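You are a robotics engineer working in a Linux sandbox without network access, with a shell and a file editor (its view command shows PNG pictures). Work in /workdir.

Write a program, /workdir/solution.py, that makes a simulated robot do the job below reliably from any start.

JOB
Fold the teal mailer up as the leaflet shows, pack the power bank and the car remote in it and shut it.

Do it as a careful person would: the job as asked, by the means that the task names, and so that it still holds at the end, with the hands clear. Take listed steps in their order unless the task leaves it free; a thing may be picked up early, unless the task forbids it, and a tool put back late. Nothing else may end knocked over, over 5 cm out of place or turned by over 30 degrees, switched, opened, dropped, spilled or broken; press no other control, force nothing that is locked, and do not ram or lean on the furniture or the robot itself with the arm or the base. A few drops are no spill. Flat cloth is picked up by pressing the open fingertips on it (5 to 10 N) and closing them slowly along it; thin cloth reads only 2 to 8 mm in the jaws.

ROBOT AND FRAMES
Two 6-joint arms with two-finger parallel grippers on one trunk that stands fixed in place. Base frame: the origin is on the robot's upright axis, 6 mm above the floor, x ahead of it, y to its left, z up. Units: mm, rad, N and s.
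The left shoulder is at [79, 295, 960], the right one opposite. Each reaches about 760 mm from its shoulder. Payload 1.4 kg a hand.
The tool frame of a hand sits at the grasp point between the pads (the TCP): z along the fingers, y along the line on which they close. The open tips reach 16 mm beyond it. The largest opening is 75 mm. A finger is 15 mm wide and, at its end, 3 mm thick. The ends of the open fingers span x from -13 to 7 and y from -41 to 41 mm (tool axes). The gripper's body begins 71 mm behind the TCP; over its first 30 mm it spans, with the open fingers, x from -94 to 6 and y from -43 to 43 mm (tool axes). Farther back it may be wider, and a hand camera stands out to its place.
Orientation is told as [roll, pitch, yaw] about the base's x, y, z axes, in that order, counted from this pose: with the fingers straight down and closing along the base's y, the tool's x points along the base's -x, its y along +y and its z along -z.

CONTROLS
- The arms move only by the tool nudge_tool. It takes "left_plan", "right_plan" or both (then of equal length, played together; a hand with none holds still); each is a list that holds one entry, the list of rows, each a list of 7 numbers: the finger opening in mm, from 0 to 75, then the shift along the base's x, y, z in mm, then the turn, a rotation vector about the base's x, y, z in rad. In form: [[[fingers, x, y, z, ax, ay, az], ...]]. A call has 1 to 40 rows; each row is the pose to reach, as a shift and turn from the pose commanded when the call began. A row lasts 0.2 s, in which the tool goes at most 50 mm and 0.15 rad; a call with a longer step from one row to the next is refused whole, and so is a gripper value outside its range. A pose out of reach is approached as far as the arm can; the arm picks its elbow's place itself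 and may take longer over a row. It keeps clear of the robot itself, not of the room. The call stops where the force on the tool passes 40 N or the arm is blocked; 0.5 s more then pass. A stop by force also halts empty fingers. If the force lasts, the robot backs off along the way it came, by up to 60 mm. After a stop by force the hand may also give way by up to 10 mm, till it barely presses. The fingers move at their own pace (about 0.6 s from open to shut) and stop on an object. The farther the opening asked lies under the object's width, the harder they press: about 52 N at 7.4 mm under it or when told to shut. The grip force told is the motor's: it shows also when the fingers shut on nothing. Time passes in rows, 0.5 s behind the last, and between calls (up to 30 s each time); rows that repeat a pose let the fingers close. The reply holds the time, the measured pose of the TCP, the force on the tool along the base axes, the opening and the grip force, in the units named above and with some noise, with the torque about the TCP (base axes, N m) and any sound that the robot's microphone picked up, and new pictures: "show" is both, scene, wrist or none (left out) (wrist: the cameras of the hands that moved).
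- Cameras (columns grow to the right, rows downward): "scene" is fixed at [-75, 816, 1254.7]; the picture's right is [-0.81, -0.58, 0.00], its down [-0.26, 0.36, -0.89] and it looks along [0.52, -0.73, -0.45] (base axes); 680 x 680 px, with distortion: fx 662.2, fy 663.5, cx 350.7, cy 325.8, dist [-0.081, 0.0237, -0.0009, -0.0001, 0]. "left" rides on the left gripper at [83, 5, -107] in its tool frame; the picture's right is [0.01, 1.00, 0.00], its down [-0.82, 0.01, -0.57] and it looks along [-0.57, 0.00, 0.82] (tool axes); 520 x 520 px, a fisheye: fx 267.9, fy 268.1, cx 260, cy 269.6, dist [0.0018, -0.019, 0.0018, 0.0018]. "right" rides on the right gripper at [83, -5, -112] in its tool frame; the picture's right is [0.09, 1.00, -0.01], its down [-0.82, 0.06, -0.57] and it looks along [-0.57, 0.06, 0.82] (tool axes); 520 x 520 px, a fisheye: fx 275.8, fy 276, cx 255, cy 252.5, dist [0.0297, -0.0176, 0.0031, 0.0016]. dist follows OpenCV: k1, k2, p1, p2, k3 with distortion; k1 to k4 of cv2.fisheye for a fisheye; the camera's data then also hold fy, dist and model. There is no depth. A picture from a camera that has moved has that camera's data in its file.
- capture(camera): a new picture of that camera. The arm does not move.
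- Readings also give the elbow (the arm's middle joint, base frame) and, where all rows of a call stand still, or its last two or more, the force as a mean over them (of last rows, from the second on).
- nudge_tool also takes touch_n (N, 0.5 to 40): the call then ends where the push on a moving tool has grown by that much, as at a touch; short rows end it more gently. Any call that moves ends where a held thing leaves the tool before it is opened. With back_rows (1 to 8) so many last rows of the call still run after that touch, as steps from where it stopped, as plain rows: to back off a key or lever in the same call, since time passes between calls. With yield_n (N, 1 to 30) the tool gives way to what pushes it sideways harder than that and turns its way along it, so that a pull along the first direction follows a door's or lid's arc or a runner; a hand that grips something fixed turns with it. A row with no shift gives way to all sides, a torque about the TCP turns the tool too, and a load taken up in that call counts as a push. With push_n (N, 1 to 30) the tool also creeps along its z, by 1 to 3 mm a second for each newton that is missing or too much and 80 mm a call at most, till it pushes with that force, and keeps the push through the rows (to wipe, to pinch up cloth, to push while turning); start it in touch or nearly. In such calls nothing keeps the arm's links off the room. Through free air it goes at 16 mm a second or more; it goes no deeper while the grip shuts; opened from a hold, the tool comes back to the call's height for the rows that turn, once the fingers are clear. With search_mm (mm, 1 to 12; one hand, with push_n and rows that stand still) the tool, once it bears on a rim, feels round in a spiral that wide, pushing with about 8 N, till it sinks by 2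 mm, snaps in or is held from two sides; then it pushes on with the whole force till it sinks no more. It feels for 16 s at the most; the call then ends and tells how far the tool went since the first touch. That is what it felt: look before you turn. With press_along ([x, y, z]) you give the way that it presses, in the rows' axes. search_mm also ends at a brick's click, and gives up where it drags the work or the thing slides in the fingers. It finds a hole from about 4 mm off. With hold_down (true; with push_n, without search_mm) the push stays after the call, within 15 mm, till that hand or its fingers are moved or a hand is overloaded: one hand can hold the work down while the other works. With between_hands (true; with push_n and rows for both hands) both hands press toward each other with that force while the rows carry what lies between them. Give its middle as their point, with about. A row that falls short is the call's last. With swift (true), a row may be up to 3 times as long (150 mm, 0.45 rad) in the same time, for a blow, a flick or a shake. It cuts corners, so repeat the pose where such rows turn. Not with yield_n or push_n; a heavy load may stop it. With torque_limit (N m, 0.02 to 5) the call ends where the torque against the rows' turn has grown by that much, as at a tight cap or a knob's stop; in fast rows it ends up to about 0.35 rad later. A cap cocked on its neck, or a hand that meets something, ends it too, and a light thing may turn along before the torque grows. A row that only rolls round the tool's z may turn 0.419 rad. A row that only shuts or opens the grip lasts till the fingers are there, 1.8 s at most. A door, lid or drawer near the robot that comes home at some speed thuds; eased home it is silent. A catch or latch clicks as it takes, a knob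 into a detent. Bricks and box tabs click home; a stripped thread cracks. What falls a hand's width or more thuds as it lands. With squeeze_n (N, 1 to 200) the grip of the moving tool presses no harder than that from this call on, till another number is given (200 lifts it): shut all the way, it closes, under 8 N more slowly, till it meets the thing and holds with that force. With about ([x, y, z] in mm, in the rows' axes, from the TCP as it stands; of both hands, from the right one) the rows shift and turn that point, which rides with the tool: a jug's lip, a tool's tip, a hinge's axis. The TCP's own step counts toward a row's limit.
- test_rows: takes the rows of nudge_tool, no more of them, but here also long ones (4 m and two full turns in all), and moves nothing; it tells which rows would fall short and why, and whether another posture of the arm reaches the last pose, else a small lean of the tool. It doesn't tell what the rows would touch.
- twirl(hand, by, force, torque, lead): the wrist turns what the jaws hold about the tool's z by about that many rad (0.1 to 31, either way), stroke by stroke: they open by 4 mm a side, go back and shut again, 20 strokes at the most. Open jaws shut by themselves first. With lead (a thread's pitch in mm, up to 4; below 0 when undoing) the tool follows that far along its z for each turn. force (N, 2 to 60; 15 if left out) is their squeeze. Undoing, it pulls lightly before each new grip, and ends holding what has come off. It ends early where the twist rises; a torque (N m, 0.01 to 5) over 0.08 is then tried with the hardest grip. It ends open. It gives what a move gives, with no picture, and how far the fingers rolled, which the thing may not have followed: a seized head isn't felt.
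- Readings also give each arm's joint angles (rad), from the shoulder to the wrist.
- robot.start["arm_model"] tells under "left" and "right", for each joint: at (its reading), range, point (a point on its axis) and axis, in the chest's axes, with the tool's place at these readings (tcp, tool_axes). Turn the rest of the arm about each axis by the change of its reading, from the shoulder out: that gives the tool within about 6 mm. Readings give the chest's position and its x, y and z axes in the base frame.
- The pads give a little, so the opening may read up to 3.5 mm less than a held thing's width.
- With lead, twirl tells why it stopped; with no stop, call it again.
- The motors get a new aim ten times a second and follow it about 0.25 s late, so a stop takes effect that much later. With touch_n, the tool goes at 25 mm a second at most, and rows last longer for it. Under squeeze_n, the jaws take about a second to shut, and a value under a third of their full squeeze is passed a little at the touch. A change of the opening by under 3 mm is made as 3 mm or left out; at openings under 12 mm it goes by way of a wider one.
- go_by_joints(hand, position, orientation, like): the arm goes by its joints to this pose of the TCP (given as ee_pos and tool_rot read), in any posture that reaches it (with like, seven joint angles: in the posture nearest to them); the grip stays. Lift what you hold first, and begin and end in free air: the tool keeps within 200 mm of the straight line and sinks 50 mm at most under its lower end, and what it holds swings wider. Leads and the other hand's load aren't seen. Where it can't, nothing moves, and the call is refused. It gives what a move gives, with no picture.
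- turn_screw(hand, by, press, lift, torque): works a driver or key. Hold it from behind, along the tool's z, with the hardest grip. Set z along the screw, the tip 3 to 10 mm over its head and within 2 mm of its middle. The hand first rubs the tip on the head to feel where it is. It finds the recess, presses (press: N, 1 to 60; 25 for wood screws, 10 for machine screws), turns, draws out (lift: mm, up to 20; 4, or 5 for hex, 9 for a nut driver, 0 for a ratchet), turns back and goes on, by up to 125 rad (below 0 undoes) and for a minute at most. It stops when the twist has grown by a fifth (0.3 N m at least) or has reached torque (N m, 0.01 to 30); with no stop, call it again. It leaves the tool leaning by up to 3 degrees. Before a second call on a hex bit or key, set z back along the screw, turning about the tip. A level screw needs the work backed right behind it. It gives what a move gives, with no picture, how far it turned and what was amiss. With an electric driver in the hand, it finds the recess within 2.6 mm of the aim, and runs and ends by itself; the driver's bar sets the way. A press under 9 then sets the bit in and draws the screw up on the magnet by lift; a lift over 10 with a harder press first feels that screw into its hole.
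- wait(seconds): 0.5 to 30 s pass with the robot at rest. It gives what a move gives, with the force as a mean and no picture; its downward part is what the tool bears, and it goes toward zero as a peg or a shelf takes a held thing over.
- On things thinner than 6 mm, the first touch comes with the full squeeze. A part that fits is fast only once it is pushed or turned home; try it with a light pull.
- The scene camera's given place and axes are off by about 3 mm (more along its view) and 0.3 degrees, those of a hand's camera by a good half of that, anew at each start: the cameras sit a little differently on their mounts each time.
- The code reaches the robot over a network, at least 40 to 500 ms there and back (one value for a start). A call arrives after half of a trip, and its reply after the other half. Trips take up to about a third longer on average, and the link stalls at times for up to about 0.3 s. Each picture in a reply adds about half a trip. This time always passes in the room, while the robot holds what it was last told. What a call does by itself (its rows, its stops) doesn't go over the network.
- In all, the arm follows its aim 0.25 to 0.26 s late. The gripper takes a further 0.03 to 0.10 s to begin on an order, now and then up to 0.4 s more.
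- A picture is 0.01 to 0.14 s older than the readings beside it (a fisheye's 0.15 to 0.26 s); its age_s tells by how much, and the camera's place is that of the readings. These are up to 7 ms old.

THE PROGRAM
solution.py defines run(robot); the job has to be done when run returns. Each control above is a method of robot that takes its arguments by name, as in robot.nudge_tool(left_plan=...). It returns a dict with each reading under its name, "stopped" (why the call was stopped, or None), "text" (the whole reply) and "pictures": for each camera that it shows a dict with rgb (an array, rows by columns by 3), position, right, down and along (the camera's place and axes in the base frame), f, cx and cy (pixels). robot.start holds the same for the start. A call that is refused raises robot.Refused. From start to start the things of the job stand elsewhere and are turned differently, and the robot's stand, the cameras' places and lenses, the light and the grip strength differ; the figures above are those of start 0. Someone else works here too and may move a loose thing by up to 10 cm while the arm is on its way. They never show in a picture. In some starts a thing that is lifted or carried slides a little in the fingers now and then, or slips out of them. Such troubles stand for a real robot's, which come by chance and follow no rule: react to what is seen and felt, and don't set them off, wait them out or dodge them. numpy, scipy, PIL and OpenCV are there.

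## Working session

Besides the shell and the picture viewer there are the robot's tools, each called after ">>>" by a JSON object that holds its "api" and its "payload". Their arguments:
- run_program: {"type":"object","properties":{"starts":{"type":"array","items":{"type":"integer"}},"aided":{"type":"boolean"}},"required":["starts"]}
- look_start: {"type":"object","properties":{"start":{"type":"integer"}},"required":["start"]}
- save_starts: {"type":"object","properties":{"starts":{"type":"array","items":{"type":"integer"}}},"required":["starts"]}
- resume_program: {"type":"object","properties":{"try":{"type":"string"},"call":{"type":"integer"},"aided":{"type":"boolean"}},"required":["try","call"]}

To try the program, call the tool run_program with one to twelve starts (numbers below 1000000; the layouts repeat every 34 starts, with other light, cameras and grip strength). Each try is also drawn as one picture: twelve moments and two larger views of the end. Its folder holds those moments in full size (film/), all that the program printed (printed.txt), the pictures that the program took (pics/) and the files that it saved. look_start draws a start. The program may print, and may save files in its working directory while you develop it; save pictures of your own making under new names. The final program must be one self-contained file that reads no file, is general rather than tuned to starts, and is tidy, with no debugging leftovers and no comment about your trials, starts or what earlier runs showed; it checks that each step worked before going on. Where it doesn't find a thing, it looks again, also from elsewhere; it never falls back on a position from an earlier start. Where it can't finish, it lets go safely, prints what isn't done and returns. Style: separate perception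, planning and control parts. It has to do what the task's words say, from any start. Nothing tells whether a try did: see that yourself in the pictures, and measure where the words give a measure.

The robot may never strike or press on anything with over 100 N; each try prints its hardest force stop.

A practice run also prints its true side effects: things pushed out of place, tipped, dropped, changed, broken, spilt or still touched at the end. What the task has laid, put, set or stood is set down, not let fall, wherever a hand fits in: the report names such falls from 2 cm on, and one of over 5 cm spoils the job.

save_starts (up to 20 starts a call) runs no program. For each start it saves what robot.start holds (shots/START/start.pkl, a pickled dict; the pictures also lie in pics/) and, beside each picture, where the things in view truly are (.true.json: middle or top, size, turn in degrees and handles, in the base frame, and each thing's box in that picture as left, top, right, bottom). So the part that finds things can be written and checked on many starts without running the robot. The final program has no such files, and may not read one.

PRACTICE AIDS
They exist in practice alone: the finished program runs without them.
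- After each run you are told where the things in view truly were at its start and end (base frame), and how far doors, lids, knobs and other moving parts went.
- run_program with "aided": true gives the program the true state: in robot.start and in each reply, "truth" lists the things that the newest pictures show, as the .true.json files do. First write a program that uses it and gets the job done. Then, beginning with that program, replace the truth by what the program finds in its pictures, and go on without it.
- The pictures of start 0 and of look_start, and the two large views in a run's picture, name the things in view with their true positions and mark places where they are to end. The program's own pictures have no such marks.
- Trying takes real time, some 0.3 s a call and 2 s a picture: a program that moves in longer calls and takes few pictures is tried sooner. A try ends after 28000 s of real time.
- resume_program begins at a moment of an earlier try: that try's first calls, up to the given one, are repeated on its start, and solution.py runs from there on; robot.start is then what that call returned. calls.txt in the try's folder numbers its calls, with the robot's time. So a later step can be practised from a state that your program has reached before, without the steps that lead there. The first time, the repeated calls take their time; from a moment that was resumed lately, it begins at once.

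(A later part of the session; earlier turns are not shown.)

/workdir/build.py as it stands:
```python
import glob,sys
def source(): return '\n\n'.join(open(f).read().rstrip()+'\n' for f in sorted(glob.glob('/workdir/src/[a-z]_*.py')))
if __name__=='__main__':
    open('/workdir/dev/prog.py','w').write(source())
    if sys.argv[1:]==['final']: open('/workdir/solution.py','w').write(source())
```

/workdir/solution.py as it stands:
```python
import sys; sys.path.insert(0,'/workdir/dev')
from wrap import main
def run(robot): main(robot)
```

```bash
cd /workdir && cat src/g_job.py
```

```text
# ================================================================ the job

def attempts(done, count, failure, at_least=0):
    """Count the tries at a step until its check passes."""
    for number in range(count):
        if number >= at_least and done():
            return
        yield number
    if not done():
        raise Trouble(failure)


def both(part, value):
    return {side + ' ' + part: value for side in (LEFT, RIGHT)}


class Job:
    def __init__(self, robot):
        self.rig = Rig(robot)
        self.eyes = Eyes(self.rig)
        self.side = self.crosswise = self.facing = None
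        self.packed, self.covered = set(), 0

    def frame(self, side=1):
        return Frame(self.eyes.mailer.place, side)

    def angle(self, crease):
        return self.eyes.mailer.angles[crease]

    # ------------------------------------------------------------ looking

    def look_from(self, plans):
        self.rig.run(plans, speed=40, turn=0.14, dwell=4)
        return [self.eyes.view(hand) for hand in plans]

    def rest(self, *hands):
        self.rig.run({hand: [rest_way(hand, self.eyes.surface)] for hand in hands})

    def retreat(self):
        """Let go of whatever is held, and take the hands out of the way."""
        rig = self.rig
        for hand in HANDS:
            tool = rig.true_pose(hand)
            opening = min(75, rig.opening(hand) + 20) if rig.opening(hand) > 1 else None
            away = shifted(tool @ pose(place=[0, 0, -70]), UP * 30)
            for ways in ([Way(tool, opening)] * 4, [Way(away)], [rest_way(hand, self.eyes.surface)]):
                with contextlib.suppress(Halted):
                    rig.move(hand, *ways, speed=20, squeeze_n=200)

    def tour(self, hand, ways):
        """The views from those of the ways that the hand gets to."""
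        for way in ways:
            try:
                yield from self.look_from({hand: [way]})
            except Halted:
                self.rest(hand)

    def examine(self, plans):
        """Take hands to where they see the mailer and find it; failing that, from higher up."""
        for higher in (40, 40, None):
            views = self.look_from(plans)
            if self.eyes.follow_mailer(views):
                return views
            if higher is None:
                raise NotSeen('the mailer is not to be made out')
            plans = {hand: [Way(shifted(ways[-1].pose, [0, OUTWARD[hand] * 30, higher]))] for hand, ways in plans.items()}

    def find_blank(self):
        """Find the flat blank with both hands at once, which ties their calibrations together."""
        rig, eyes = self.rig, self.eyes
        for plans in ({hand: [blank_watch_way(rig, hand, eyes.mailer.place)] for hand in HANDS},
                      {hand: survey_ways(hand, eyes.surface)[3:4] for hand in HANDS}):
            if any([eyes.sight_blank(view) for view in self.look_from(plans)]):
                return
        raise NotSeen('the flat mailer is not to be seen')

    def survey(self):
        eyes, views = self.eyes, []
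        self.rest(*HANDS)
        for hand in HANDS:
            eyes.touched = True
            for plan in (lambda: survey_ways(hand, eyes.surface), lambda: calibration_ways(self.rig, hand, eyes.mailer.place)):
                for view in self.tour(hand, plan()):
                    eyes.sight_blank(view)
                    views.append(view)
                if eyes.mailer is None:
                    raise NotSeen('the flat mailer is not to be seen')
            self.rest(hand)
        self.find_blank()
        eyes.map_table(views)
        self.side, self.crosswise, self.facing = work_places(eyes.table, eyes.mailer.place)

    # ------------------------------------------------------------ handling the items

    def hand_for(self, name):
        others = [item.place[1, 3] for other, item in self.eyes.items.items() if other != name]
        return LEFT if self.eyes.items[name].place[1, 3] > np.clip(sum(others), -100, 100) else RIGHT

    def look_around_for(self, name):
        views = []
        self.rest(*HANDS)
        for hand in HANDS:
            views += self.tour(hand, survey_ways(hand, self.eyes.surface)[:4])
            self.rest(hand)
        if not self.eyes.sight_item(views, name):
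            raise NotSeen('the %s is not to be seen' % name)

    def look_again_for(self, name):
        hand, items = self.hand_for(name), self.eyes.items
        if not self.eyes.sight_item(self.look_from({hand: [item_watch_way(self.rig, hand, items[name])]}), name):
            del items[name]

    def reach_for(self, name):
        """Bring a hand to just above an item, looking again on the way.

        Gives the hand, the grasp, and whether the item can be packed in that grasp.
        """
        rig, eyes, height = self.rig, self.eyes, 100
        for least in np.linspace(0.76, 0.6, 10):
            if name not in eyes.items:
                self.look_around_for(name)
            item, hand = eyes.items[name], self.hand_for(name)
            best = choose_grasp(rig, hand, item, True)
            grasp = best or choose_grasp(rig, hand, item, False)
            if grasp is None:
                del eyes.items[name]
                break
            way = hover_way(item, grasp, height)
            if not eyes.sight_item(self.look_from({hand: [way]}), name, least):
                self.look_again_for(name)
                height = 100
                continue
            off = np.linalg.norm(eyes.items[name].place[:3, 3] - item.place[:3, 3])
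            if off < 4 and height < 100:
                eyes.items[name] = aligned(eyes.items[name], item)
                return hand, grasp, best is not None
            height = 35 if off < 20 else 100
        raise Trouble('the %s is not to be reached' % name)

    def holds(self, hand, item):
        return self.rig.jaws[hand] < 5 and -6 < self.rig.opening(hand) - item.size[1] < 4

    def check_hold(self, hand, item):
        if not self.holds(hand, item):
            raise Dropped('the %s is not in the fingers' % item.name)

    def pick_up(self, hand, item, grasp):
        self.rig.move(hand, grasp_way(item, grasp), speed=10, dwell=1, squeeze_n=200)
        self.rig.move(hand, grasp_way(item, grasp, 0, 0), dwell=3, carrying=True)
        self.check_hold(hand, item)
        self.rig.move(hand, grasp_way(item, grasp, 18), speed=10, carrying=True)
        self.check_hold(hand, item)

    def set_aside(self, hand, item, grasp, busy):
        parked = parking_place(self.rig, hand, self.eyes.table, item, grasp, busy)
        self.rig.move(hand, grasp_way(parked, grasp, 18), speed=20, turn=0.1, carrying=True)
        self.rig.move(hand, grasp_way(parked, grasp, -1), speed=6, dwell=2, carrying=True)
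        self.check_hold(hand, item)
        self.rig.move(hand, grasp_way(parked, grasp, 0, wide_opening(item)), dwell=2)
        self.eyes.items[item.name] = parked
        if not self.eyes.sight_item(self.look_from({hand: [hover_way(parked, grasp, 100)]}), item.name):
            del self.eyes.items[item.name]

    def handle(self, name, done, busy, pack):
        """Take an item and pack it or set it aside, anew whenever it is missed or lost."""
        rig = self.rig
        for _ in attempts(done, 7, 'the %s could not be moved' % name):
            hand, grasp, packable = self.reach_for(name)
            item = self.eyes.items[name]
            try:
                self.pick_up(hand, item, grasp)
                if pack and packable:
                    self.put_in(hand, item, grasp)
                else:
                    self.set_aside(hand, item, grasp, busy)
            except (Dropped, Halted):
                if self.holds(hand, item):
                    rig.rise([hand], self.eyes.surface + 100 - rig.true_pose(hand)[2, 3])
                    rig.move(hand, grasp_way(item, grasp, 75), speed=20, turn=0.1)
                    rig.move(hand, grasp_way(item, grasp), speed=8, dwell=2)
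                rig.move(hand, Way(rig.true_pose(hand), item.size[1] + 10), dwell=3)
                rig.rise([hand], 100)
            self.rest(hand)
            if pack and packable:
                self.look_into_box(item)

    def clear_space(self):
        items, busy = self.eyes.items, swept(self.eyes.mailer.place, self.crosswise, self.facing)
        for name in USUAL_SIZES:
            self.rest(*HANDS)
            if name in items:
                self.look_again_for(name)
            self.handle(name, lambda: name in items and np.linalg.norm(busy - items[name].place[:3, 3], axis=1).min() > 100,
                        busy, pack=False)
        self.rest(*HANDS)

    def put_in(self, hand, item, grasp):
        rig, frame = self.rig, self.frame(-OUTWARD[hand])
        sizes = {**USUAL_SIZES, **{name: item.size for name, item in self.eyes.items.items()}}
        beside, down, out = packing_ways(frame, item, grasp, (sizes[BANK][0] + sizes[REMOTE][1] + 2) / 2)
        rig.move(hand, *beside, speed=20, turn=0.1, carrying=True)
        rig.move(hand, *down, speed=8, dwell=2, carrying=True)
        self.check_hold(hand, item)
        rig.move(hand, down[-1]._replace(opening=item.size[1] + 6), dwell=3)
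        rig.move(hand, *out, speed=15)

    def look_into_box(self, item):
        """Count an item as packed if the box's floor is covered by that much more than before."""
        self.examine_box()
        self.rig.move(LEFT, aside_way(self.frame(-1)))
        covered = covered_area(*self.look_from({RIGHT: [floor_watch_way(self.frame())]}), self.eyes.mailer)
        if covered - self.covered > 0.4 * item.size[0] * item.size[1]:
            self.packed.add(item.name)
            self.covered = covered
        self.rig.move(RIGHT, aside_way(self.frame()))
        self.rest(*HANDS)

    def pack(self):
        self.rest(*HANDS)
        for name in (REMOTE, BANK):
            self.handle(name, lambda: name in self.packed, swept(self.facing, self.facing), pack=True)

    # ------------------------------------------------------------ folding

    def lay_crosswise(self):
        rig, eyes = self.rig, self.eyes
        for stroke in range(14):
            self.find_blank()
            shift, turn = slide_between(eyes.mailer.place, self.crosswise)
            if max(np.linalg.norm(shift) / 2.5, abs(turn)) < max(5, stroke):
                return
            drag = drag_stroke(rig, eyes.table, eyes.mailer.place, self.crosswise)
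            rig.run({hand: [Way(shifted(ways[0].pose, UP * z), 0) for z in (40, 10)] for hand, ways in drag.items()})
            eyes.touched = True
            with contextlib.suppress(Halted):
                rig.run(drag, speed=8)
            rig.rise(HANDS, 30)
        raise Trouble('the flat mailer could not be slid into reach')

    def lift_flap(self, hand, flap):
        """Crease a flap until it stands far enough off the table for fingers to get under it."""
        rig, span = self.rig, flap.edge - flap.crease + 17
        for attempt in attempts(lambda: self.angle(flap.name) > 13, 8, 'the %s flap could not be lifted' % flap.name):
            roll = (-2.8, -2.8, -3.8, -2)[attempt % 4]
            self.examine({hand: [scoop_way(self.frame(self.side), flap, roll, span, span, z, press=0) for z in (70, 30)]})
            way = partial(scoop_way, self.frame(self.side), flap)
            self.eyes.expect({flap.name: (0, 10, 40)})
            rig.move(hand, way(roll, span, height=4, press=0), way(roll, span, press=0), way(roll, span), speed=5)
            rig.move(hand, way(roll, span - 6, span - 9), dwell=3)
            rig.move(hand, way(roll, span - 11, 40, ahead=3), dwell=2, squeeze_n=10)
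            held = rig.opening(hand)
            rig.move(hand, *[way(angle, held, ahead=3) for angle in np.linspace(roll, 35, 6)[1:]], turn=0.13)
            rig.move(hand, Way(shifted(rig.true_pose(hand), UP * 5), 75), dwell=2, squeeze_n=200)
            self.examine({hand: [way(angle, held, height=z, press=0) for angle, z in ((35, 50), (0, 80))]})

    def raise_walls(self):
        if self.angle('back') < 70:
            self.fold_front()
            self.fold_back()
            self.release_front()

    def fold_front(self):
        """Fold the front wall right over; the frame's right hand stays on it and so pins the mailer to the table."""
        rig, frame = self.rig, self.frame(self.side)
        for attempt in attempts(lambda: self.angle('front') > 135, 3, 'the front wall could not be folded'):
            if attempt:
                self.release_front()
            self.rest(frame.left)
            self.lift_flap(frame.right, FRONT_FLAP)
            frame = self.frame(self.side)
            sweep, pin = partial(sweep_way, frame, -1), partial(pin_way, frame, (0, 12), -35)
            rig.run({frame.left: [pin(60), pin(12)], frame.right: [sweep(45, 25, 110), sweep(11, 48, 76)]})
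            rig.move(frame.left, pin(), pin(press=22), speed=6)
            self.eyes.expect({'front': (0, 160, 175), **both('front ear', (-90, -70, 0))})
            rig.move(frame.right, sweep(5, 48, 66), *[sweep(angle, 48) for angle in (7, 20, 40, 60, 80)], sweep(100, 45),
                     sweep(120, 40), sweep(140, 35), sweep(155, 30), sweep(168, 30),
                     pin_way(frame, (-22, -20), 42, 10, 12), pin_way(frame, (-22, -33), 55, 8, 20), speed=8)
            rig.rise([frame.left], 70)
            self.examine({frame.left: crosswise_watch_ways(frame)[frame.left]})

    def release_front(self):
        frame = self.frame(self.side)
        sweep = partial(sweep_way, frame, -1)
        self.eyes.expect({'front': (0, 95, 120), **both('front ear', (-60, -42, 10))})
        self.rig.move(frame.right, sweep(150, 50, 30, 3), sweep(120, 45, 38), sweep(80, 45), sweep(55, 45, 60),
                      sweep(55, 45, 110), speed=10)
        self.examine(crosswise_watch_ways(frame))

    def fold_back(self):
        rig, hand = self.rig, self.frame(self.side).left
        for attempt in attempts(lambda: self.angle('back') > 82, 3, 'the back wall does not stand'):
            if self.angle('back') < 10:
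                self.lift_flap(hand, TUCK_FLAP)
            frame = self.frame(self.side)
            sweep = partial(sweep_way, frame, 1)
            self.eyes.expect({'back': (0, 90, 115), 'lid': (-25, -2, 10), **both('back ear', (-60, -25, 10))})
            rig.move(hand, sweep(20, 20, 255), sweep(4, 48, 230))
            rig.move(hand, sweep(1.6, 48, 220), sweep(1.7, 48, 200), speed=8)
            rig.move(hand, *[sweep(*row) for row in (
                (10, 48, 196), (25, 48, 188), (45, 45, 182), (65, 45, 170), (85, 45, 150), (100, 45, 140), (115, 45, 135),
                (135, 45, 130))], speed=15)
            rig.move(hand, *[sweep(*row) for row in (
                (138, 45, 90), (140, 40, 48, 3), (150, 30, 48, 6), (156, 22, 48, 10),
                (160, 15, 48, 15 + 3 * attempt))], speed=8, dwell=30)
            rig.move(hand, *[sweep(*row) for row in (
                (140, 40, 48, 2), (120, 45), (100, 48), (80, 48), (60, 48), (30, 48, 130))], speed=15)
            self.examine({hand: crosswise_watch_ways(frame)[hand]})

    def hold_front(self, frame, lean=45):
        """The frame's left hand takes the front wall."""
        rig, hand, way = self.rig, frame.left, partial(hold_way, frame, self.angle('front'), lean=lean)
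        rig.move(hand, way(100, 40), way(45), squeeze_n=200)
        rig.move(hand, way(), speed=15, dwell=1)
        rig.move(hand, way(opening=0), dwell=3)
        self.check_card(frame.left)

    def check_card(self, hand):
        if not 0.9 < self.rig.opening(hand) < 12:
            raise Dropped('the card is not in the fingers')

    def let_go(self, frame, lean=45):
        self.rig.move(frame.left, Way(self.rig.true_pose(frame.left), 30), dwell=2)
        self.rig.move(frame.left, hold_way(frame, back=90, lean=lean))
        self.examine_box()

    def faces_robot(self):
        shift, turn = slide_between(self.eyes.mailer.place, self.facing)
        return np.linalg.norm(shift) < 50 and abs(turn) < 15

    def turn_to_face(self):
        rig = self.rig
        for _ in attempts(self.faces_robot, 2, 'the box could not be turned'):
            frame = self.frame(self.side)
            lean = np.interp(frame.place[0, 3], (365, 490), (17, 32))
            self.rest(frame.right)
            rig.move(frame.left, *[frame.way(point, leaning(170, lean)) for point in (
                [-60, 170, 200], [-70, 100, 245], [-80, -40, 245])])
            self.hold_front(frame, lean)
            step = difference(self.facing, frame.place)
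            frames = [Frame(displaced(frame.place, step * np.repeat([part ** 2, part], 3)), self.side)
                      for part in np.linspace(0, 1, 8)]
            rig.move(frame.left, *[hold_way(each, 86, 3, lean=lean) for each in frames],
                     hold_way(frames[-1], 86, lean=lean), turn=0.08)
            self.check_card(frame.left)
            self.eyes.mailer = self.eyes.mailer._replace(place=self.facing)
            self.let_go(frames[-1], lean)

    def holding(self, side, *steps):
        """Do steps on one side of the box while the other hand holds the front wall upright."""
        frame = self.frame(side)
        self.rig.move(frame.right, aside_way(frame))
        self.hold_front(frame)
        self.rig.move(frame.left, hold_way(frame, press=6))
        for step in steps:
            step(side)
        self.let_go(self.frame(side))

    def fold_ears(self, side):
        hand = self.frame(side).right
        for s, ear in ((1, hand + ' back ear'), (-1, hand + ' front ear')):
            for _ in attempts(lambda: self.angle(ear) > 60, 3, 'the %s does not stay in' % ear, at_least=1):
                frame = self.frame(side)
                behind, fold, away = ear_ways(frame, s)
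                self.eyes.expect({'back': (55, 82, 100), ear: (-50, 88, 115)})
                self.rig.move(hand, *behind)
                self.rig.move(hand, *fold, speed=12, dwell=15)
                self.rig.move(hand, *away)
                self.examine({hand: [box_watch_way(frame)]})

    def raise_side(self, side):
        rig, hand = self.rig, self.frame(side).right
        for _ in attempts(lambda: self.angle(hand + ' outer') > 30, 3, 'the %s side wall could not be raised' % hand):
            self.fold_ears(side)
            frame = self.frame(side)
            under = partial(under_side_way, frame)
            self.eyes.expect({'back': (55, 82, 100), hand + ' outer': (0, 48, 70)})
            rig.run({frame.left: [hold_way(tipped(frame, 6, 4))], hand: [under(20, 157), under(4.4, 142)]})
            rig.move(hand, under(6, 104), speed=15)
            rig.run({frame.left: [hold_way(frame, press=6)], hand: [under(15, 100)]})
            rig.move(hand, under(35, 95, 1), under(55, 92, 1.5), under(75, 90, 2), under(90, 90, 2), under(97, 70, 3), speed=15)
            rig.move(hand, under(75, 90), under(55, 92), under(30, 95), under(22, 150), under(45, 190))
            self.examine({hand: [box_watch_way(frame)]})

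    def right_back(self, side):
        for _ in range(2):
            if self.angle('back') < 87:
                frame = self.frame(side)
                self.eyes.expect({'back': (55, 88, 100)})
                self.rig.move(frame.right, *[poke_way(frame, point, azimuth) for *point, azimuth in (
                    (230, 0, 150, -14), (220, 122, 90, -20), (170, 122, 75, -18), (92, 122, 80, -14))])
                self.rig.move(frame.right, poke_way(frame, [92, 54, 80], -8), speed=12)
                self.rig.move(frame.right, *[poke_way(frame, point, -8) for point in (
                    [92, 85, 80], [220, 85, 80], [230, 0, 150])])
                self.examine({frame.right: [box_watch_way(frame)]})

    def latch(self, frame, clicks):
        """Pinch the inner wall home, let its tabs sink in while one finger holds it there, and press until they click."""
        rig, hand, at = self.rig, frame.right, partial(side_way, frame)
        for outward in (6, 8, 10, 12):
            rig.move(hand, at(79, 28, 0, 10, jaws=0), dwell=4)
            rig.run({hand: [at(80, 26, -3, 10, [outward, 0, -4], jaws=0)],
                     frame.left: [hold_way(frame, press=6, pull=outward)]}, dwell=2)
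            rig.move(hand, at(81, 26, -3, 13, [outward, 0, -4]), dwell=3)
            rig.move(hand, at(81, 16, -3, 13, [outward, 0, -6]), speed=2, dwell=2)
            rig.move(hand, at(80, 18, -2, 10, [outward, 0, -4], jaws=0), dwell=3)
            for z, press in ((16, 4), (13, 6), (10, 8), (8, 10), (6, 12)):
                if rig.clicks < clicks and rig.push(hand) < 28:
                    rig.run({hand: [at(79, z, 0, 10, DOWN * press, jaws=0)], frame.left: [hold_way(frame, press=6)]},
                            speed=3, dwell=2)
            if rig.clicks >= clicks:
                return
            rig.move(hand, at(80, 20, -2, 13, [outward / 2, 0, 0]), dwell=2)
            rig.move(hand, at(79, 28, 0, 13), speed=4)

    def roll_side(self, side):
        rig, hand = self.rig, self.frame(side).right
        for _ in attempts(lambda: hand + ' inner' in self.eyes.locked, 4, 'the %s side wall does not latch' % hand):
            self.right_back(side)
            frame, clicks = self.frame(side), rig.clicks
            behind, upright, roll = rolling_ways(frame, self.angle(hand + ' top') + self.angle(hand + ' inner') > 30)
            self.eyes.expect({hand + ' outer': (20, 52, 90), hand + ' top': (0, 52, 90), hand + ' inner': (-10, 50, 110)})
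            rig.move(hand, *behind)
            rig.move(hand, *upright, speed=15)
            for way in roll:
                rig.move(hand, way, speed=6, dwell=1)
                if rig.push(hand) > 20:
                    rig.rise([hand], 60)
                    break
            else:
                self.latch(frame, clicks + 2)
                if rig.clicks > clicks:
                    self.eyes.lock({hand + ' ' + part: angle for part, angle in LATCHED.items()})
                rig.move(hand, side_way(frame, 75, 20, 0, 20), dwell=3)
                rig.move(hand, side_way(frame, 72, 75, 0, 26, y=-30))
            self.examine({hand: [box_watch_way(frame)]})

    # ------------------------------------------------------------ shutting

    def examine_box(self):
        self.examine({self.frame(side).right: [box_watch_way(self.frame(side))] for side in (1, -1)})

    def fold_against(self, frame, hold, ways, dwell):
        """The frame's right hand folds a flap while the left one braces the lid; where that gives way, it goes along."""
        rig, (behind, fold, away) = self.rig, ways
        in_hand = inverse(rig.true_pose(frame.left)) @ frame.place

        def taken_along(way):
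            place = levelled(rig.true_pose(frame.left) @ in_hand, frame.place[2, 3])
            return way._replace(pose=place @ inverse(frame.place) @ way.pose)

        rig.move(frame.right, *behind)
        for way in fold:
            rig.run({frame.right: [taken_along(way)], frame.left: [braced(hold, way)]}, speed=12, dwell=dwell * (way is fold[-1]))
        rig.run({frame.right: [taken_along(way) for way in away], frame.left: [hold]}, speed=20)
        self.examine({frame.right: [box_watch_way(frame)]})

    def fold_wing(self, side, hold, least, end, dwell):
        wing = self.frame(side).right + ' wing'
        for attempt in attempts(lambda: self.angle(wing) > least, 3, 'the lid\'s %s does not stay in' % wing):
            self.eyes.expect({wing: (0, least + 10, 120)})
            self.fold_against(self.frame(side), hold, wing_ways(self.frame(side), end, 3.5 + attempt), dwell)

    def fold_flaps(self):
        rig = self.rig
        self.examine_box()
        if self.angle('left wing') > 84:
            return
        frame = self.frame()
        hold = lid_grip_way(frame, opening=0, press=5)
        rig.move(LEFT, lid_grip_way(frame, 130, 50), lid_grip_way(frame, 70), squeeze_n=200)
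        rig.move(LEFT, lid_grip_way(frame), speed=15)
        rig.move(LEFT, lid_grip_way(frame, opening=0), dwell=3)
        self.check_card(LEFT)
        rig.move(LEFT, hold)
        for attempt in attempts(lambda: self.angle('tuck') > 60, 3, 'the tuck flap does not stay folded'):
            self.eyes.expect({'tuck': (0, 70, 110)})
            self.fold_against(self.frame(), hold, tuck_ways(self.frame(), 5.5 + attempt), 2)
        self.fold_wing(1, hold, 60, 150, 1)
        fork = partial(fork_way, self.frame(-1))
        rig.move(RIGHT, fork(-120, 35), fork(-90, 35))
        rig.move(RIGHT, fork(-45, 35), fork(-45, 20), speed=12)
        rig.move(RIGHT, fork(-45, 8, 0), dwell=5)
        self.check_card(RIGHT)
        rig.move(LEFT, *[lid_grip_way(frame)] * 2, lid_grip_way(frame, opening=30), dwell=2)
        rig.move(LEFT, lid_grip_way(frame, 110))
        self.eyes.expect({'right wing': (171, 172, 173)})
        self.fold_wing(-1, fork(-45, 8, 0), 84, 168, 30)
        self.eyes.expect({'right wing': (30, 102, 120)})
        rig.move(RIGHT, fork(-45, 35), dwell=2)
        rig.move(RIGHT, fork(-90, 35), fork(-150, 35))
        self.examine_box()

    def spread_wings(self):
        """Ease each wing out until it stands square, so that it will pass between the side wall and the contents."""
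        for side in (1, -1):
            hand = self.frame(side).right
            for attempt in attempts(lambda: self.angle(hand + ' wing') < 97, 3, 'the %s wing stands too far in' % hand):
                spread = partial(spread_way, self.frame(side))
                self.eyes.expect({hand + ' wing': (75, 93, 115)})
                self.rig.move(hand, spread(140, -30), spread(48, -20), spread(48, 10))
                self.rig.move(hand, spread(70 + 2 * attempt, 10), speed=6, dwell=1)
                self.rig.move(hand, spread(55, 10), spread(55, -20), spread(140, -40))
                self.examine_box()

    def check_shut(self):
        views = self.examine({self.frame(side).right: [lid_watch_way(self.frame(side))] for side in (1, -1)})
        if min(teal_above(view, self.eyes.mailer.place) for view in views) > 0.15:
            raise Trouble('the lid does not stay shut')

    def catch_tuck(self):
        """Take the lid and its tuck flap between the left hand's fingers; the lid tips forward as the flap is pressed."""
        frame, lid = self.frame(), max(0, self.angle('lid'))
        wedge = partial(wedge_way, frame)
        self.eyes.expect({'lid': (-10, lid + 5, 90), 'tuck': (40, 130, 145)})
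        self.rig.move(LEFT, wedge(lid, 65, 0, 50, -170, 25, 0), wedge(lid, 65, 0, 50, 0, 20, 0), wedge(lid - 1, 68, 0, 50, lag=0))
        self.rig.move(LEFT, *[wedge(lid + more, *row) for more, *row in (
            (6, 77, 2.5, 50), (10, 88, 4, 48), (9, 105, 6, 42), (7, 124, 8))], speed=6, dwell=1)
        self.examine({RIGHT: [box_watch_way(frame)]})
        self.eyes.expect({'lid': (-10, 90, 93), 'tuck': (-40, 88, 110)})
        if self.angle('tuck') < 100:
            raise Dropped('the tuck flap slipped away')

    def shut(self):
        """Bring the lid down with the tuck flap held in, then press it home."""
        rig, wide_open = self.rig, self.angle('lid') < 68
        if wide_open:
            self.catch_tuck()
        frame = self.frame()
        self.eyes.expect({'lid': (-10, 90, 93), 'tuck': (-40, 88, 110)})
        rig.move(RIGHT, aside_way(frame))
        if wide_open:
            rig.move(LEFT, *[wedge_way(frame, lid, 124) for lid in np.linspace(min(68, self.angle('lid') + 10), 68, 5)], speed=6)
            rig.move(LEFT, shut_way(frame, 70, 3, 35, 45), shut_way(frame, 74, 3), speed=8)
        else:
            rig.move(LEFT, shut_way(frame, 20), shut_way(frame, 60))
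        rig.move(LEFT, *[shut_way(frame, *row) for row in ((80, 6), (88, 7), (90, 12), (90, 22))], speed=4, dwell=5)
        rig.move(LEFT, *[shut_way(frame, lid) for lid in (90, 85, 75, 60)], speed=6)
        rig.move(LEFT, shut_way(frame, 30), box_watch_way(self.frame(-1)))
        self.check_shut()

    # ------------------------------------------------------------ the whole

    def steps(self):
        return [
            ('find the mailer', self.survey),
            ('clear the table around it', self.clear_space),
            ('slide it into reach', self.lay_crosswise),
            ('fold up the front and the back wall', self.raise_walls),
            ('turn the box', self.turn_to_face),
            ('fold the ears in', lambda: self.holding(self.side, self.fold_ears)),
            ('fold the first side wall', lambda: self.holding(-self.side, self.raise_side, self.roll_side)),
            ('fold the second side wall', lambda: self.holding(self.side, self.raise_side, self.roll_side)),
            ('pack the car remote and the power bank', self.pack),
            ('fold the flaps of the lid', self.fold_flaps),
            ('set its wings square', self.spread_wings),
            ('shut the lid', self.shut)]

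    def persist(self, step):
        """Do a step; where it goes wrong, let go, look at how things stand and begin it again."""
        for tries_left in (2, 1, 0):
            try:
                if tries_left < 2 and self.facing is not None:
                    self.examine({hand: [overview_way(self.rig, hand, self.eyes.mailer.place)] for hand in HANDS})
                return step()
            except Trouble as trouble:
                if not tries_left:
                    raise
                print('Trying again, as', trouble)
                self.retreat()


def run(robot):
    job = Job(robot)
    steps = job.steps()
    try:
        while steps:
            job.persist(steps[0][1])
            steps.pop(0)
        print('The mailer is folded, packed and shut.')
    except Exception as trouble:
        print('Stopped, as %s. Not done: %s.' % (trouble, '; '.join(name for name, _ in steps)))
    finally:
        job.retreat()
```

```bash
cd /workdir && python3 build.py && diff dev/v2.py dev/prog.py; cat src/c_control.py
```

```text
737c737
<     """What the pictures together show at one height, as a map seen from above."""
---
>     """What the pictures together show at one height, as a map seen from above in colours common to both cameras."""
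749,750c749,753
<         layers = np.sort(layers, axis=0)
<         median = np.take_along_axis(layers, (np.isfinite(layers).sum(axis=0, keepdims=True) - 1) // 2, 0)[0]
---
>         layers, sides = np.array(layers), np.array([OUTWARD[view.hand] for view in views])
>         if len(set(sides)) > 1:
>             cast = self.median((self.median(layers[sides > 0]) - self.median(layers[sides < 0])).reshape(-1, 4))
>             layers -= np.outer(sides, np.nan_to_num(cast) * [0.5, 0.5, 0.5, 0])[:, None, None]
>         median = self.median(layers)
752a756,761
>     @staticmethod
>     def median(layers):
>         """The median of the layers, each counted only where it has a value."""
>         layers = np.sort(layers, axis=0)
>         return np.take_along_axis(layers, (np.isfinite(layers).sum(axis=0, keepdims=True) - 1) // 2, 0)[0]
> 
959,960c968,969
<             among_others = self.table.clearance(item.place[:3, 3]) < 0
<             if fit > (0.75 if among_others else least) and self.table.room(item.place[:3, 3]) > 0:
---
>             off_table, among_others = self.table.room(item.place[:3, 3]) <= 0, self.table.clearance(item.place[:3, 3]) < 0
>             if fit > (0.88 if off_table else 0.75 if among_others else least):
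1087c1096,1099
<     """The side that the lid is turned to, and the mailer's places for the two parts of the folding."""
---
>     """The side that the lid is turned to, and the mailer's places for the two parts of the folding.
> 
>     In the second, the box is turned and shifted a little if that gives the wrists room at its back corners.
>     """
1092c1104,1106
<     return side, pose(rz(90 - 90 * side), middle - [0, 55 * side, 0]), pose(rz(-90), np.maximum(middle, [425, 0, 0]))
---
>     facing = max((pose(rz(-90 - turn), [max(middle[0], 425), 5 * turn, middle[2]]) for turn in (0, 3, -3, 5, -5)),
>                  key=lambda place: min(85, *table.clearance(apply(place, corners((-300, 300), [75], [0])))))
>     return side, pose(rz(90 - 90 * side), middle - [0, 55 * side, 0]), facing
1273,1274c1287,1288
<         return ([poke_way(frame, [200, 20, 110], -10), poke_way(frame, [190, 100, 90], -10),
<                  poke_way(frame, [165, 100, 55], -10), *swing((-60, -8, 46))],
---
>         return ([poke_way(frame, [200, 20, 110], -10), poke_way(frame, [185, 100, 90], -17),
>                  poke_way(frame, [165, 100, 55], -15), *swing((-60, -8, 46))],
1278c1292
<     return ([poke_way(frame, [165, -40, 70], -20), poke_way(frame, [160, -105, 30], -20), *swing((-60, -20, 48))],
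---
>     return ([poke_way(frame, [165, -40, 70], -20), poke_way(frame, [155, -103, 30], -11), *swing((-60, -15, 48))],
1337c1351
<     return ([poke_way(frame, [190, 20, 120], -15, 72), poke_way(frame, [170, 82, 104], -10, 72), *swing((-30, -8, 38))],
---
>     return ([poke_way(frame, [190, 20, 120], -15, 72), poke_way(frame, [170, 82, 104], -14, 72), *swing((-30, -8, 38))],
1767,1768c1781,1782
<                 self.rig.move(frame.right, *[poke_way(frame, point, -14) for point in (
<                     [230, 0, 150], [220, 122, 90], [170, 122, 75], [92, 122, 80])])
---
>                 self.rig.move(frame.right, *[poke_way(frame, point, azimuth) for *point, azimuth in (
>                     (230, 0, 150, -14), (220, 122, 90, -20), (170, 122, 75, -18), (92, 122, 80, -14))])
# ================================================================ control

class Arm:
    """Kinematics of one arm, with the errors that separate its true pose from the one it reads."""

    JOINTS = [0, 1, 3, 4, 5, 6]
    STIFFNESS = np.array([400, 400, 400, 14, 14, 10]) * 1e3

    def __init__(self, model, chest):
        self.zero = np.array(model['at'])[self.JOINTS]
        self.limits = np.array(model['range'])[self.JOINTS]
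        self.points = np.array(model['point'])[self.JOINTS] + chest
        axes = np.array(model['axis'])[self.JOINTS]
        self.axes = axes / np.linalg.norm(axes, axis=1, keepdims=True)
        u, _, v = np.linalg.svd(np.array(model['tool_axes']).T)
        self.tool = pose(u @ v, np.array(model['tcp']) + chest)
        self.errors = np.zeros(17)

    @staticmethod
    def deviation(joints, errors):
        """True minus read joint angles: six offsets, the sag of four joints under their load, and the wrist's play."""
        upper, fore, hand = np.cumsum(joints[1:4])
        levers = np.sin([upper, fore - 0.24, hand]) * [1, 0.8, 0.3 * np.sin(joints[4])]
        sag = errors[6:9] * np.cumsum(levers[::-1])[::-1] * [0.5, 1, 3] + [0, 0, errors[9] * np.tanh(levers[2] / 0.04)]
        return errors[:6] + [0, *sag, errors[10] * np.cos(hand) * np.cos(joints[4]), 0]

    def mounting(self, errors):
        """The transform from the arm's nominal place to its true one."""
        shoulder = pose(place=self.points[0])
        return displaced(shoulder, errors[11:17]) @ inverse(shoulder)

    def forward(self, joints):
        """The tool's pose, and each joint's point and axis."""
        link, points, axes = np.eye(4), [], []
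        for point, axis, angle in zip(self.points, self.axes, joints - self.zero):
            points.append(apply(link, point))
            axes.append(link[:3, :3] @ axis)
            turn = rotation(axis * angle)
            link = link @ pose(turn, point - turn @ point)
        return link @ self.tool, np.array(points), np.array(axes)

    def linearised(self, joints):
        """The tool's pose and its Jacobian."""
        tool, points, axes = self.forward(joints)
        return tool, np.vstack([np.cross(axes, tool[:3, 3] - points).T, axes.T])

    def solve(self, goal, joints):
        """Joint angles for a pose, or None."""
        weight = np.array([1, 1, 1, 200, 200, 200.0])
        for _ in range(30):
            tool, jacobian = self.linearised(joints)
            error, jacobian = difference(goal, tool) * weight, jacobian * weight[:, None]
            if np.linalg.norm(error) < 0.03:
                return joints
            step = np.linalg.solve(jacobian.T @ jacobian + 10 * np.eye(6), jacobian.T @ error)
            joints = np.clip(joints + step * min(1, 0.4 / np.abs(step).max()), *(self.limits + [-0.15, 0.15]).T)
        return None

    def true_pose(self, joints, errors):
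        return self.mounting(errors) @ self.forward(joints + self.deviation(joints, errors))[0]

    def posture(self, way, joints, margin):
        """The joint angles to order so that the tool truly stands as the way says and exerts its force, or None."""
        true = self.solve(inverse(self.mounting(self.errors)) @ way.pose, joints)
        if true is None:
            return None
        joints = true - self.deviation(true - self.deviation(true, self.errors), self.errors)
        if way.force is not None:
            joints = joints + self.linearised(true)[1].T @ way.force / self.STIFFNESS
        within = (joints > self.limits[:, 0] + margin) & (joints < self.limits[:, 1] - margin)
        return joints if within.all() else None

    def command(self, way, joints):
        """The pose to order and its joint angles; at the edge of the arm's reach the hand leans about its tip."""
        pivot = pose(place=apply(way.pose, tip()))
        across = rz(bearing(pivot[:3, 3] - self.points[0])) @ [0, -1, 0]
        for lean, axis in itertools.product((0, 2, 4, 7, 10, 14, 19, 25), (across, -across, UP, DOWN)):
            leant = pivot @ pose(rotation(axis * np.radians(lean))) @ inverse(pivot) @ way.pose
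            found = self.posture(way._replace(pose=leant), joints, 0.02)
            if found is not None:
                return self.forward(found)[0], found
        raise Halted('%s is out of reach' % way.pose[:3, 3].round())


class Rig:
    """Moves the hands along ways given as true poses in the base frame."""

    MOST_ROWS = 40

    def __init__(self, robot):
        self.robot, self.reply = robot, robot.start
        chest = np.array([0, 0, round(robot.start['chest position'][2])])
        self.arms = {hand: Arm(robot.start['arm_model'][hand], chest) for hand in HANDS}
        self.ordered = {hand: self.read_pose(hand) for hand in HANDS}
        self.jaws = {hand: min(75.0, self.opening(hand)) for hand in HANDS}
        self.clicks = 0

    def read_pose(self, hand):
        roll, pitch, yaw = np.degrees(self.reply[hand + '_tool_rot'])
        return pose(rz(yaw) @ ry(pitch) @ rx(roll) @ leaning(180), self.reply[hand + '_ee_pos'])

    def joints(self, hand):
        """The joint angles, refined by the tool's pose, which reads more steadily."""
        rough = np.array(self.reply[hand + '_joint angles'])[Arm.JOINTS]
        exact = self.arms[hand].solve(self.read_pose(hand), rough)
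        return rough if exact is None else exact

    def true_pose(self, hand):
        return self.arms[hand].true_pose(self.joints(hand), self.arms[hand].errors)

    def opening(self, hand):
        return max(0.0, self.reply[hand + '_opening'])

    def push(self, hand):
        return np.linalg.norm(self.reply[hand + '_force'])

    def picture(self, hand):
        self.reply = {**self.reply, **self.robot.capture(camera=hand)}
        return self.reply['pictures'][hand]

    def reaches(self, hand, ways, margin=0.06):
        joints = np.array([0, 0.8, 1.3, 0.8, 1.57, 0])
        for way in ways:
            joints = self.arms[hand].posture(way, joints, margin)
            if joints is None or meets_trunk(apply(way.pose, HAND)):
                return False
        return True

    def azimuth(self, hand, point):
        """The bearing from a point to a hand's shoulder."""
        return bearing(self.arms[hand].points[0] - point)

    def rows(self, plans, speed, turn):
        """Poses and openings, row by row; the hands pass their n-th ways together and keep clear of the trunk."""
        rows = {hand: [(self.ordered[hand], self.jaws[hand])] for hand in plans}
        joints = {hand: self.joints(hand) for hand in plans}
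        for index in range(max(map(len, plans.values()))):
            legs, count = {}, 1
            for hand, ways in plans.items():
                way, (start, opening) = ways[min(index, len(ways) - 1)], rows[hand][-1]
                while meets_trunk(apply(way.pose, HAND)):
                    way = way._replace(pose=shifted(way.pose, [3, 0, 0]))
                goal, joints[hand] = self.arms[hand].command(way, joints[hand])
                step = difference(goal, start)
                legs[hand] = start, step, opening, 0 if way.opening is None else way.opening - opening
                count = max(count, np.linalg.norm(step[:3]) / speed, np.linalg.norm(step[3:]) / turn)
            for part in np.linspace(0, 1, int(np.ceil(count)) + 1)[1:]:
                for hand, (start, step, opening, wider) in legs.items():
                    rows[hand].append((displaced(start, step * part), np.clip(opening + wider * part, 0, 75)))
        return {hand: rows[hand][1:] for hand in plans}

    def send(self, rows, options):
        """One call of the robot; gives what cut it short, or None."""
        orders = {hand + '_plan': [[[float(opening), *difference(goal, self.ordered[hand]).tolist()]
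                                    for goal, opening in some]] for hand, some in rows.items()}
        try:
            self.reply = self.robot.nudge_tool(**orders, **options)
        except self.robot.Refused as refusal:
            raise Halted(str(refusal)) from None
        self.clicks += len(re.findall(r'\bclick\b', self.reply['text']))
        for hand, some in rows.items():
            self.ordered[hand], self.jaws[hand] = some[-1]
        trouble = self.reply['stopped'] or next(
            (key + ' ' + str(told) for key, told in self.reply.items() if 'out of reach' in key), None)
        if trouble:
            self.ordered = {hand: self.read_pose(hand) for hand in HANDS}
        return trouble

    def run(self, plans, speed=30, turn=0.12, dwell=0, carrying=False, **options):
        """Follow a list of ways for each hand, at `speed` mm and `turn` rad a row, then stand for `dwell` rows.

        Card that slides off the fingers ends a call like a lost load; unless something is carried, the move goes on.
        """
        rows = {hand: some + some[-1:] * dwell for hand, some in self.rows(plans, speed, turn).items()}
        stops = 0
        while any(rows.values()):
            still = {hand: [(self.ordered[hand], self.jaws[hand])] * max(map(len, rows.values())) for hand in HANDS}
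            trouble = self.send({hand: some[:self.MOST_ROWS] for hand, some in rows.items()}, options)
            options = {}
            if not trouble:
                rows = {hand: some[self.MOST_ROWS:] for hand, some in rows.items()}
                continue
            stops += 1
            slid = re.search(r'row (\d+).*left the tool', trouble)
            if not slid or carrying or stops > 6:
                raise Halted(trouble)
            rows = {hand: self.rejoined(hand, some[int(slid[1]) - 1:] or some[-1:])
                    for hand, some in {**still, **rows}.items()}

    def rejoined(self, hand, rows):
        """The rows, led in from where the hand was stopped."""
        step = difference(rows[0][0], self.ordered[hand])
        return [(displaced(self.ordered[hand], step * part), rows[0][1]) for part in (1 / 3, 2 / 3)] + rows

    def move(self, hand, *ways, **options):
        self.run({hand: ways}, **options)

    def rise(self, hands, height):
        """Take the pressure off the hands where they stand, and lift them."""
        self.run({hand: [Way(shifted(self.true_pose(hand), UP * z)) for z in (1, 12, height)] for hand in hands}, speed=20)
```

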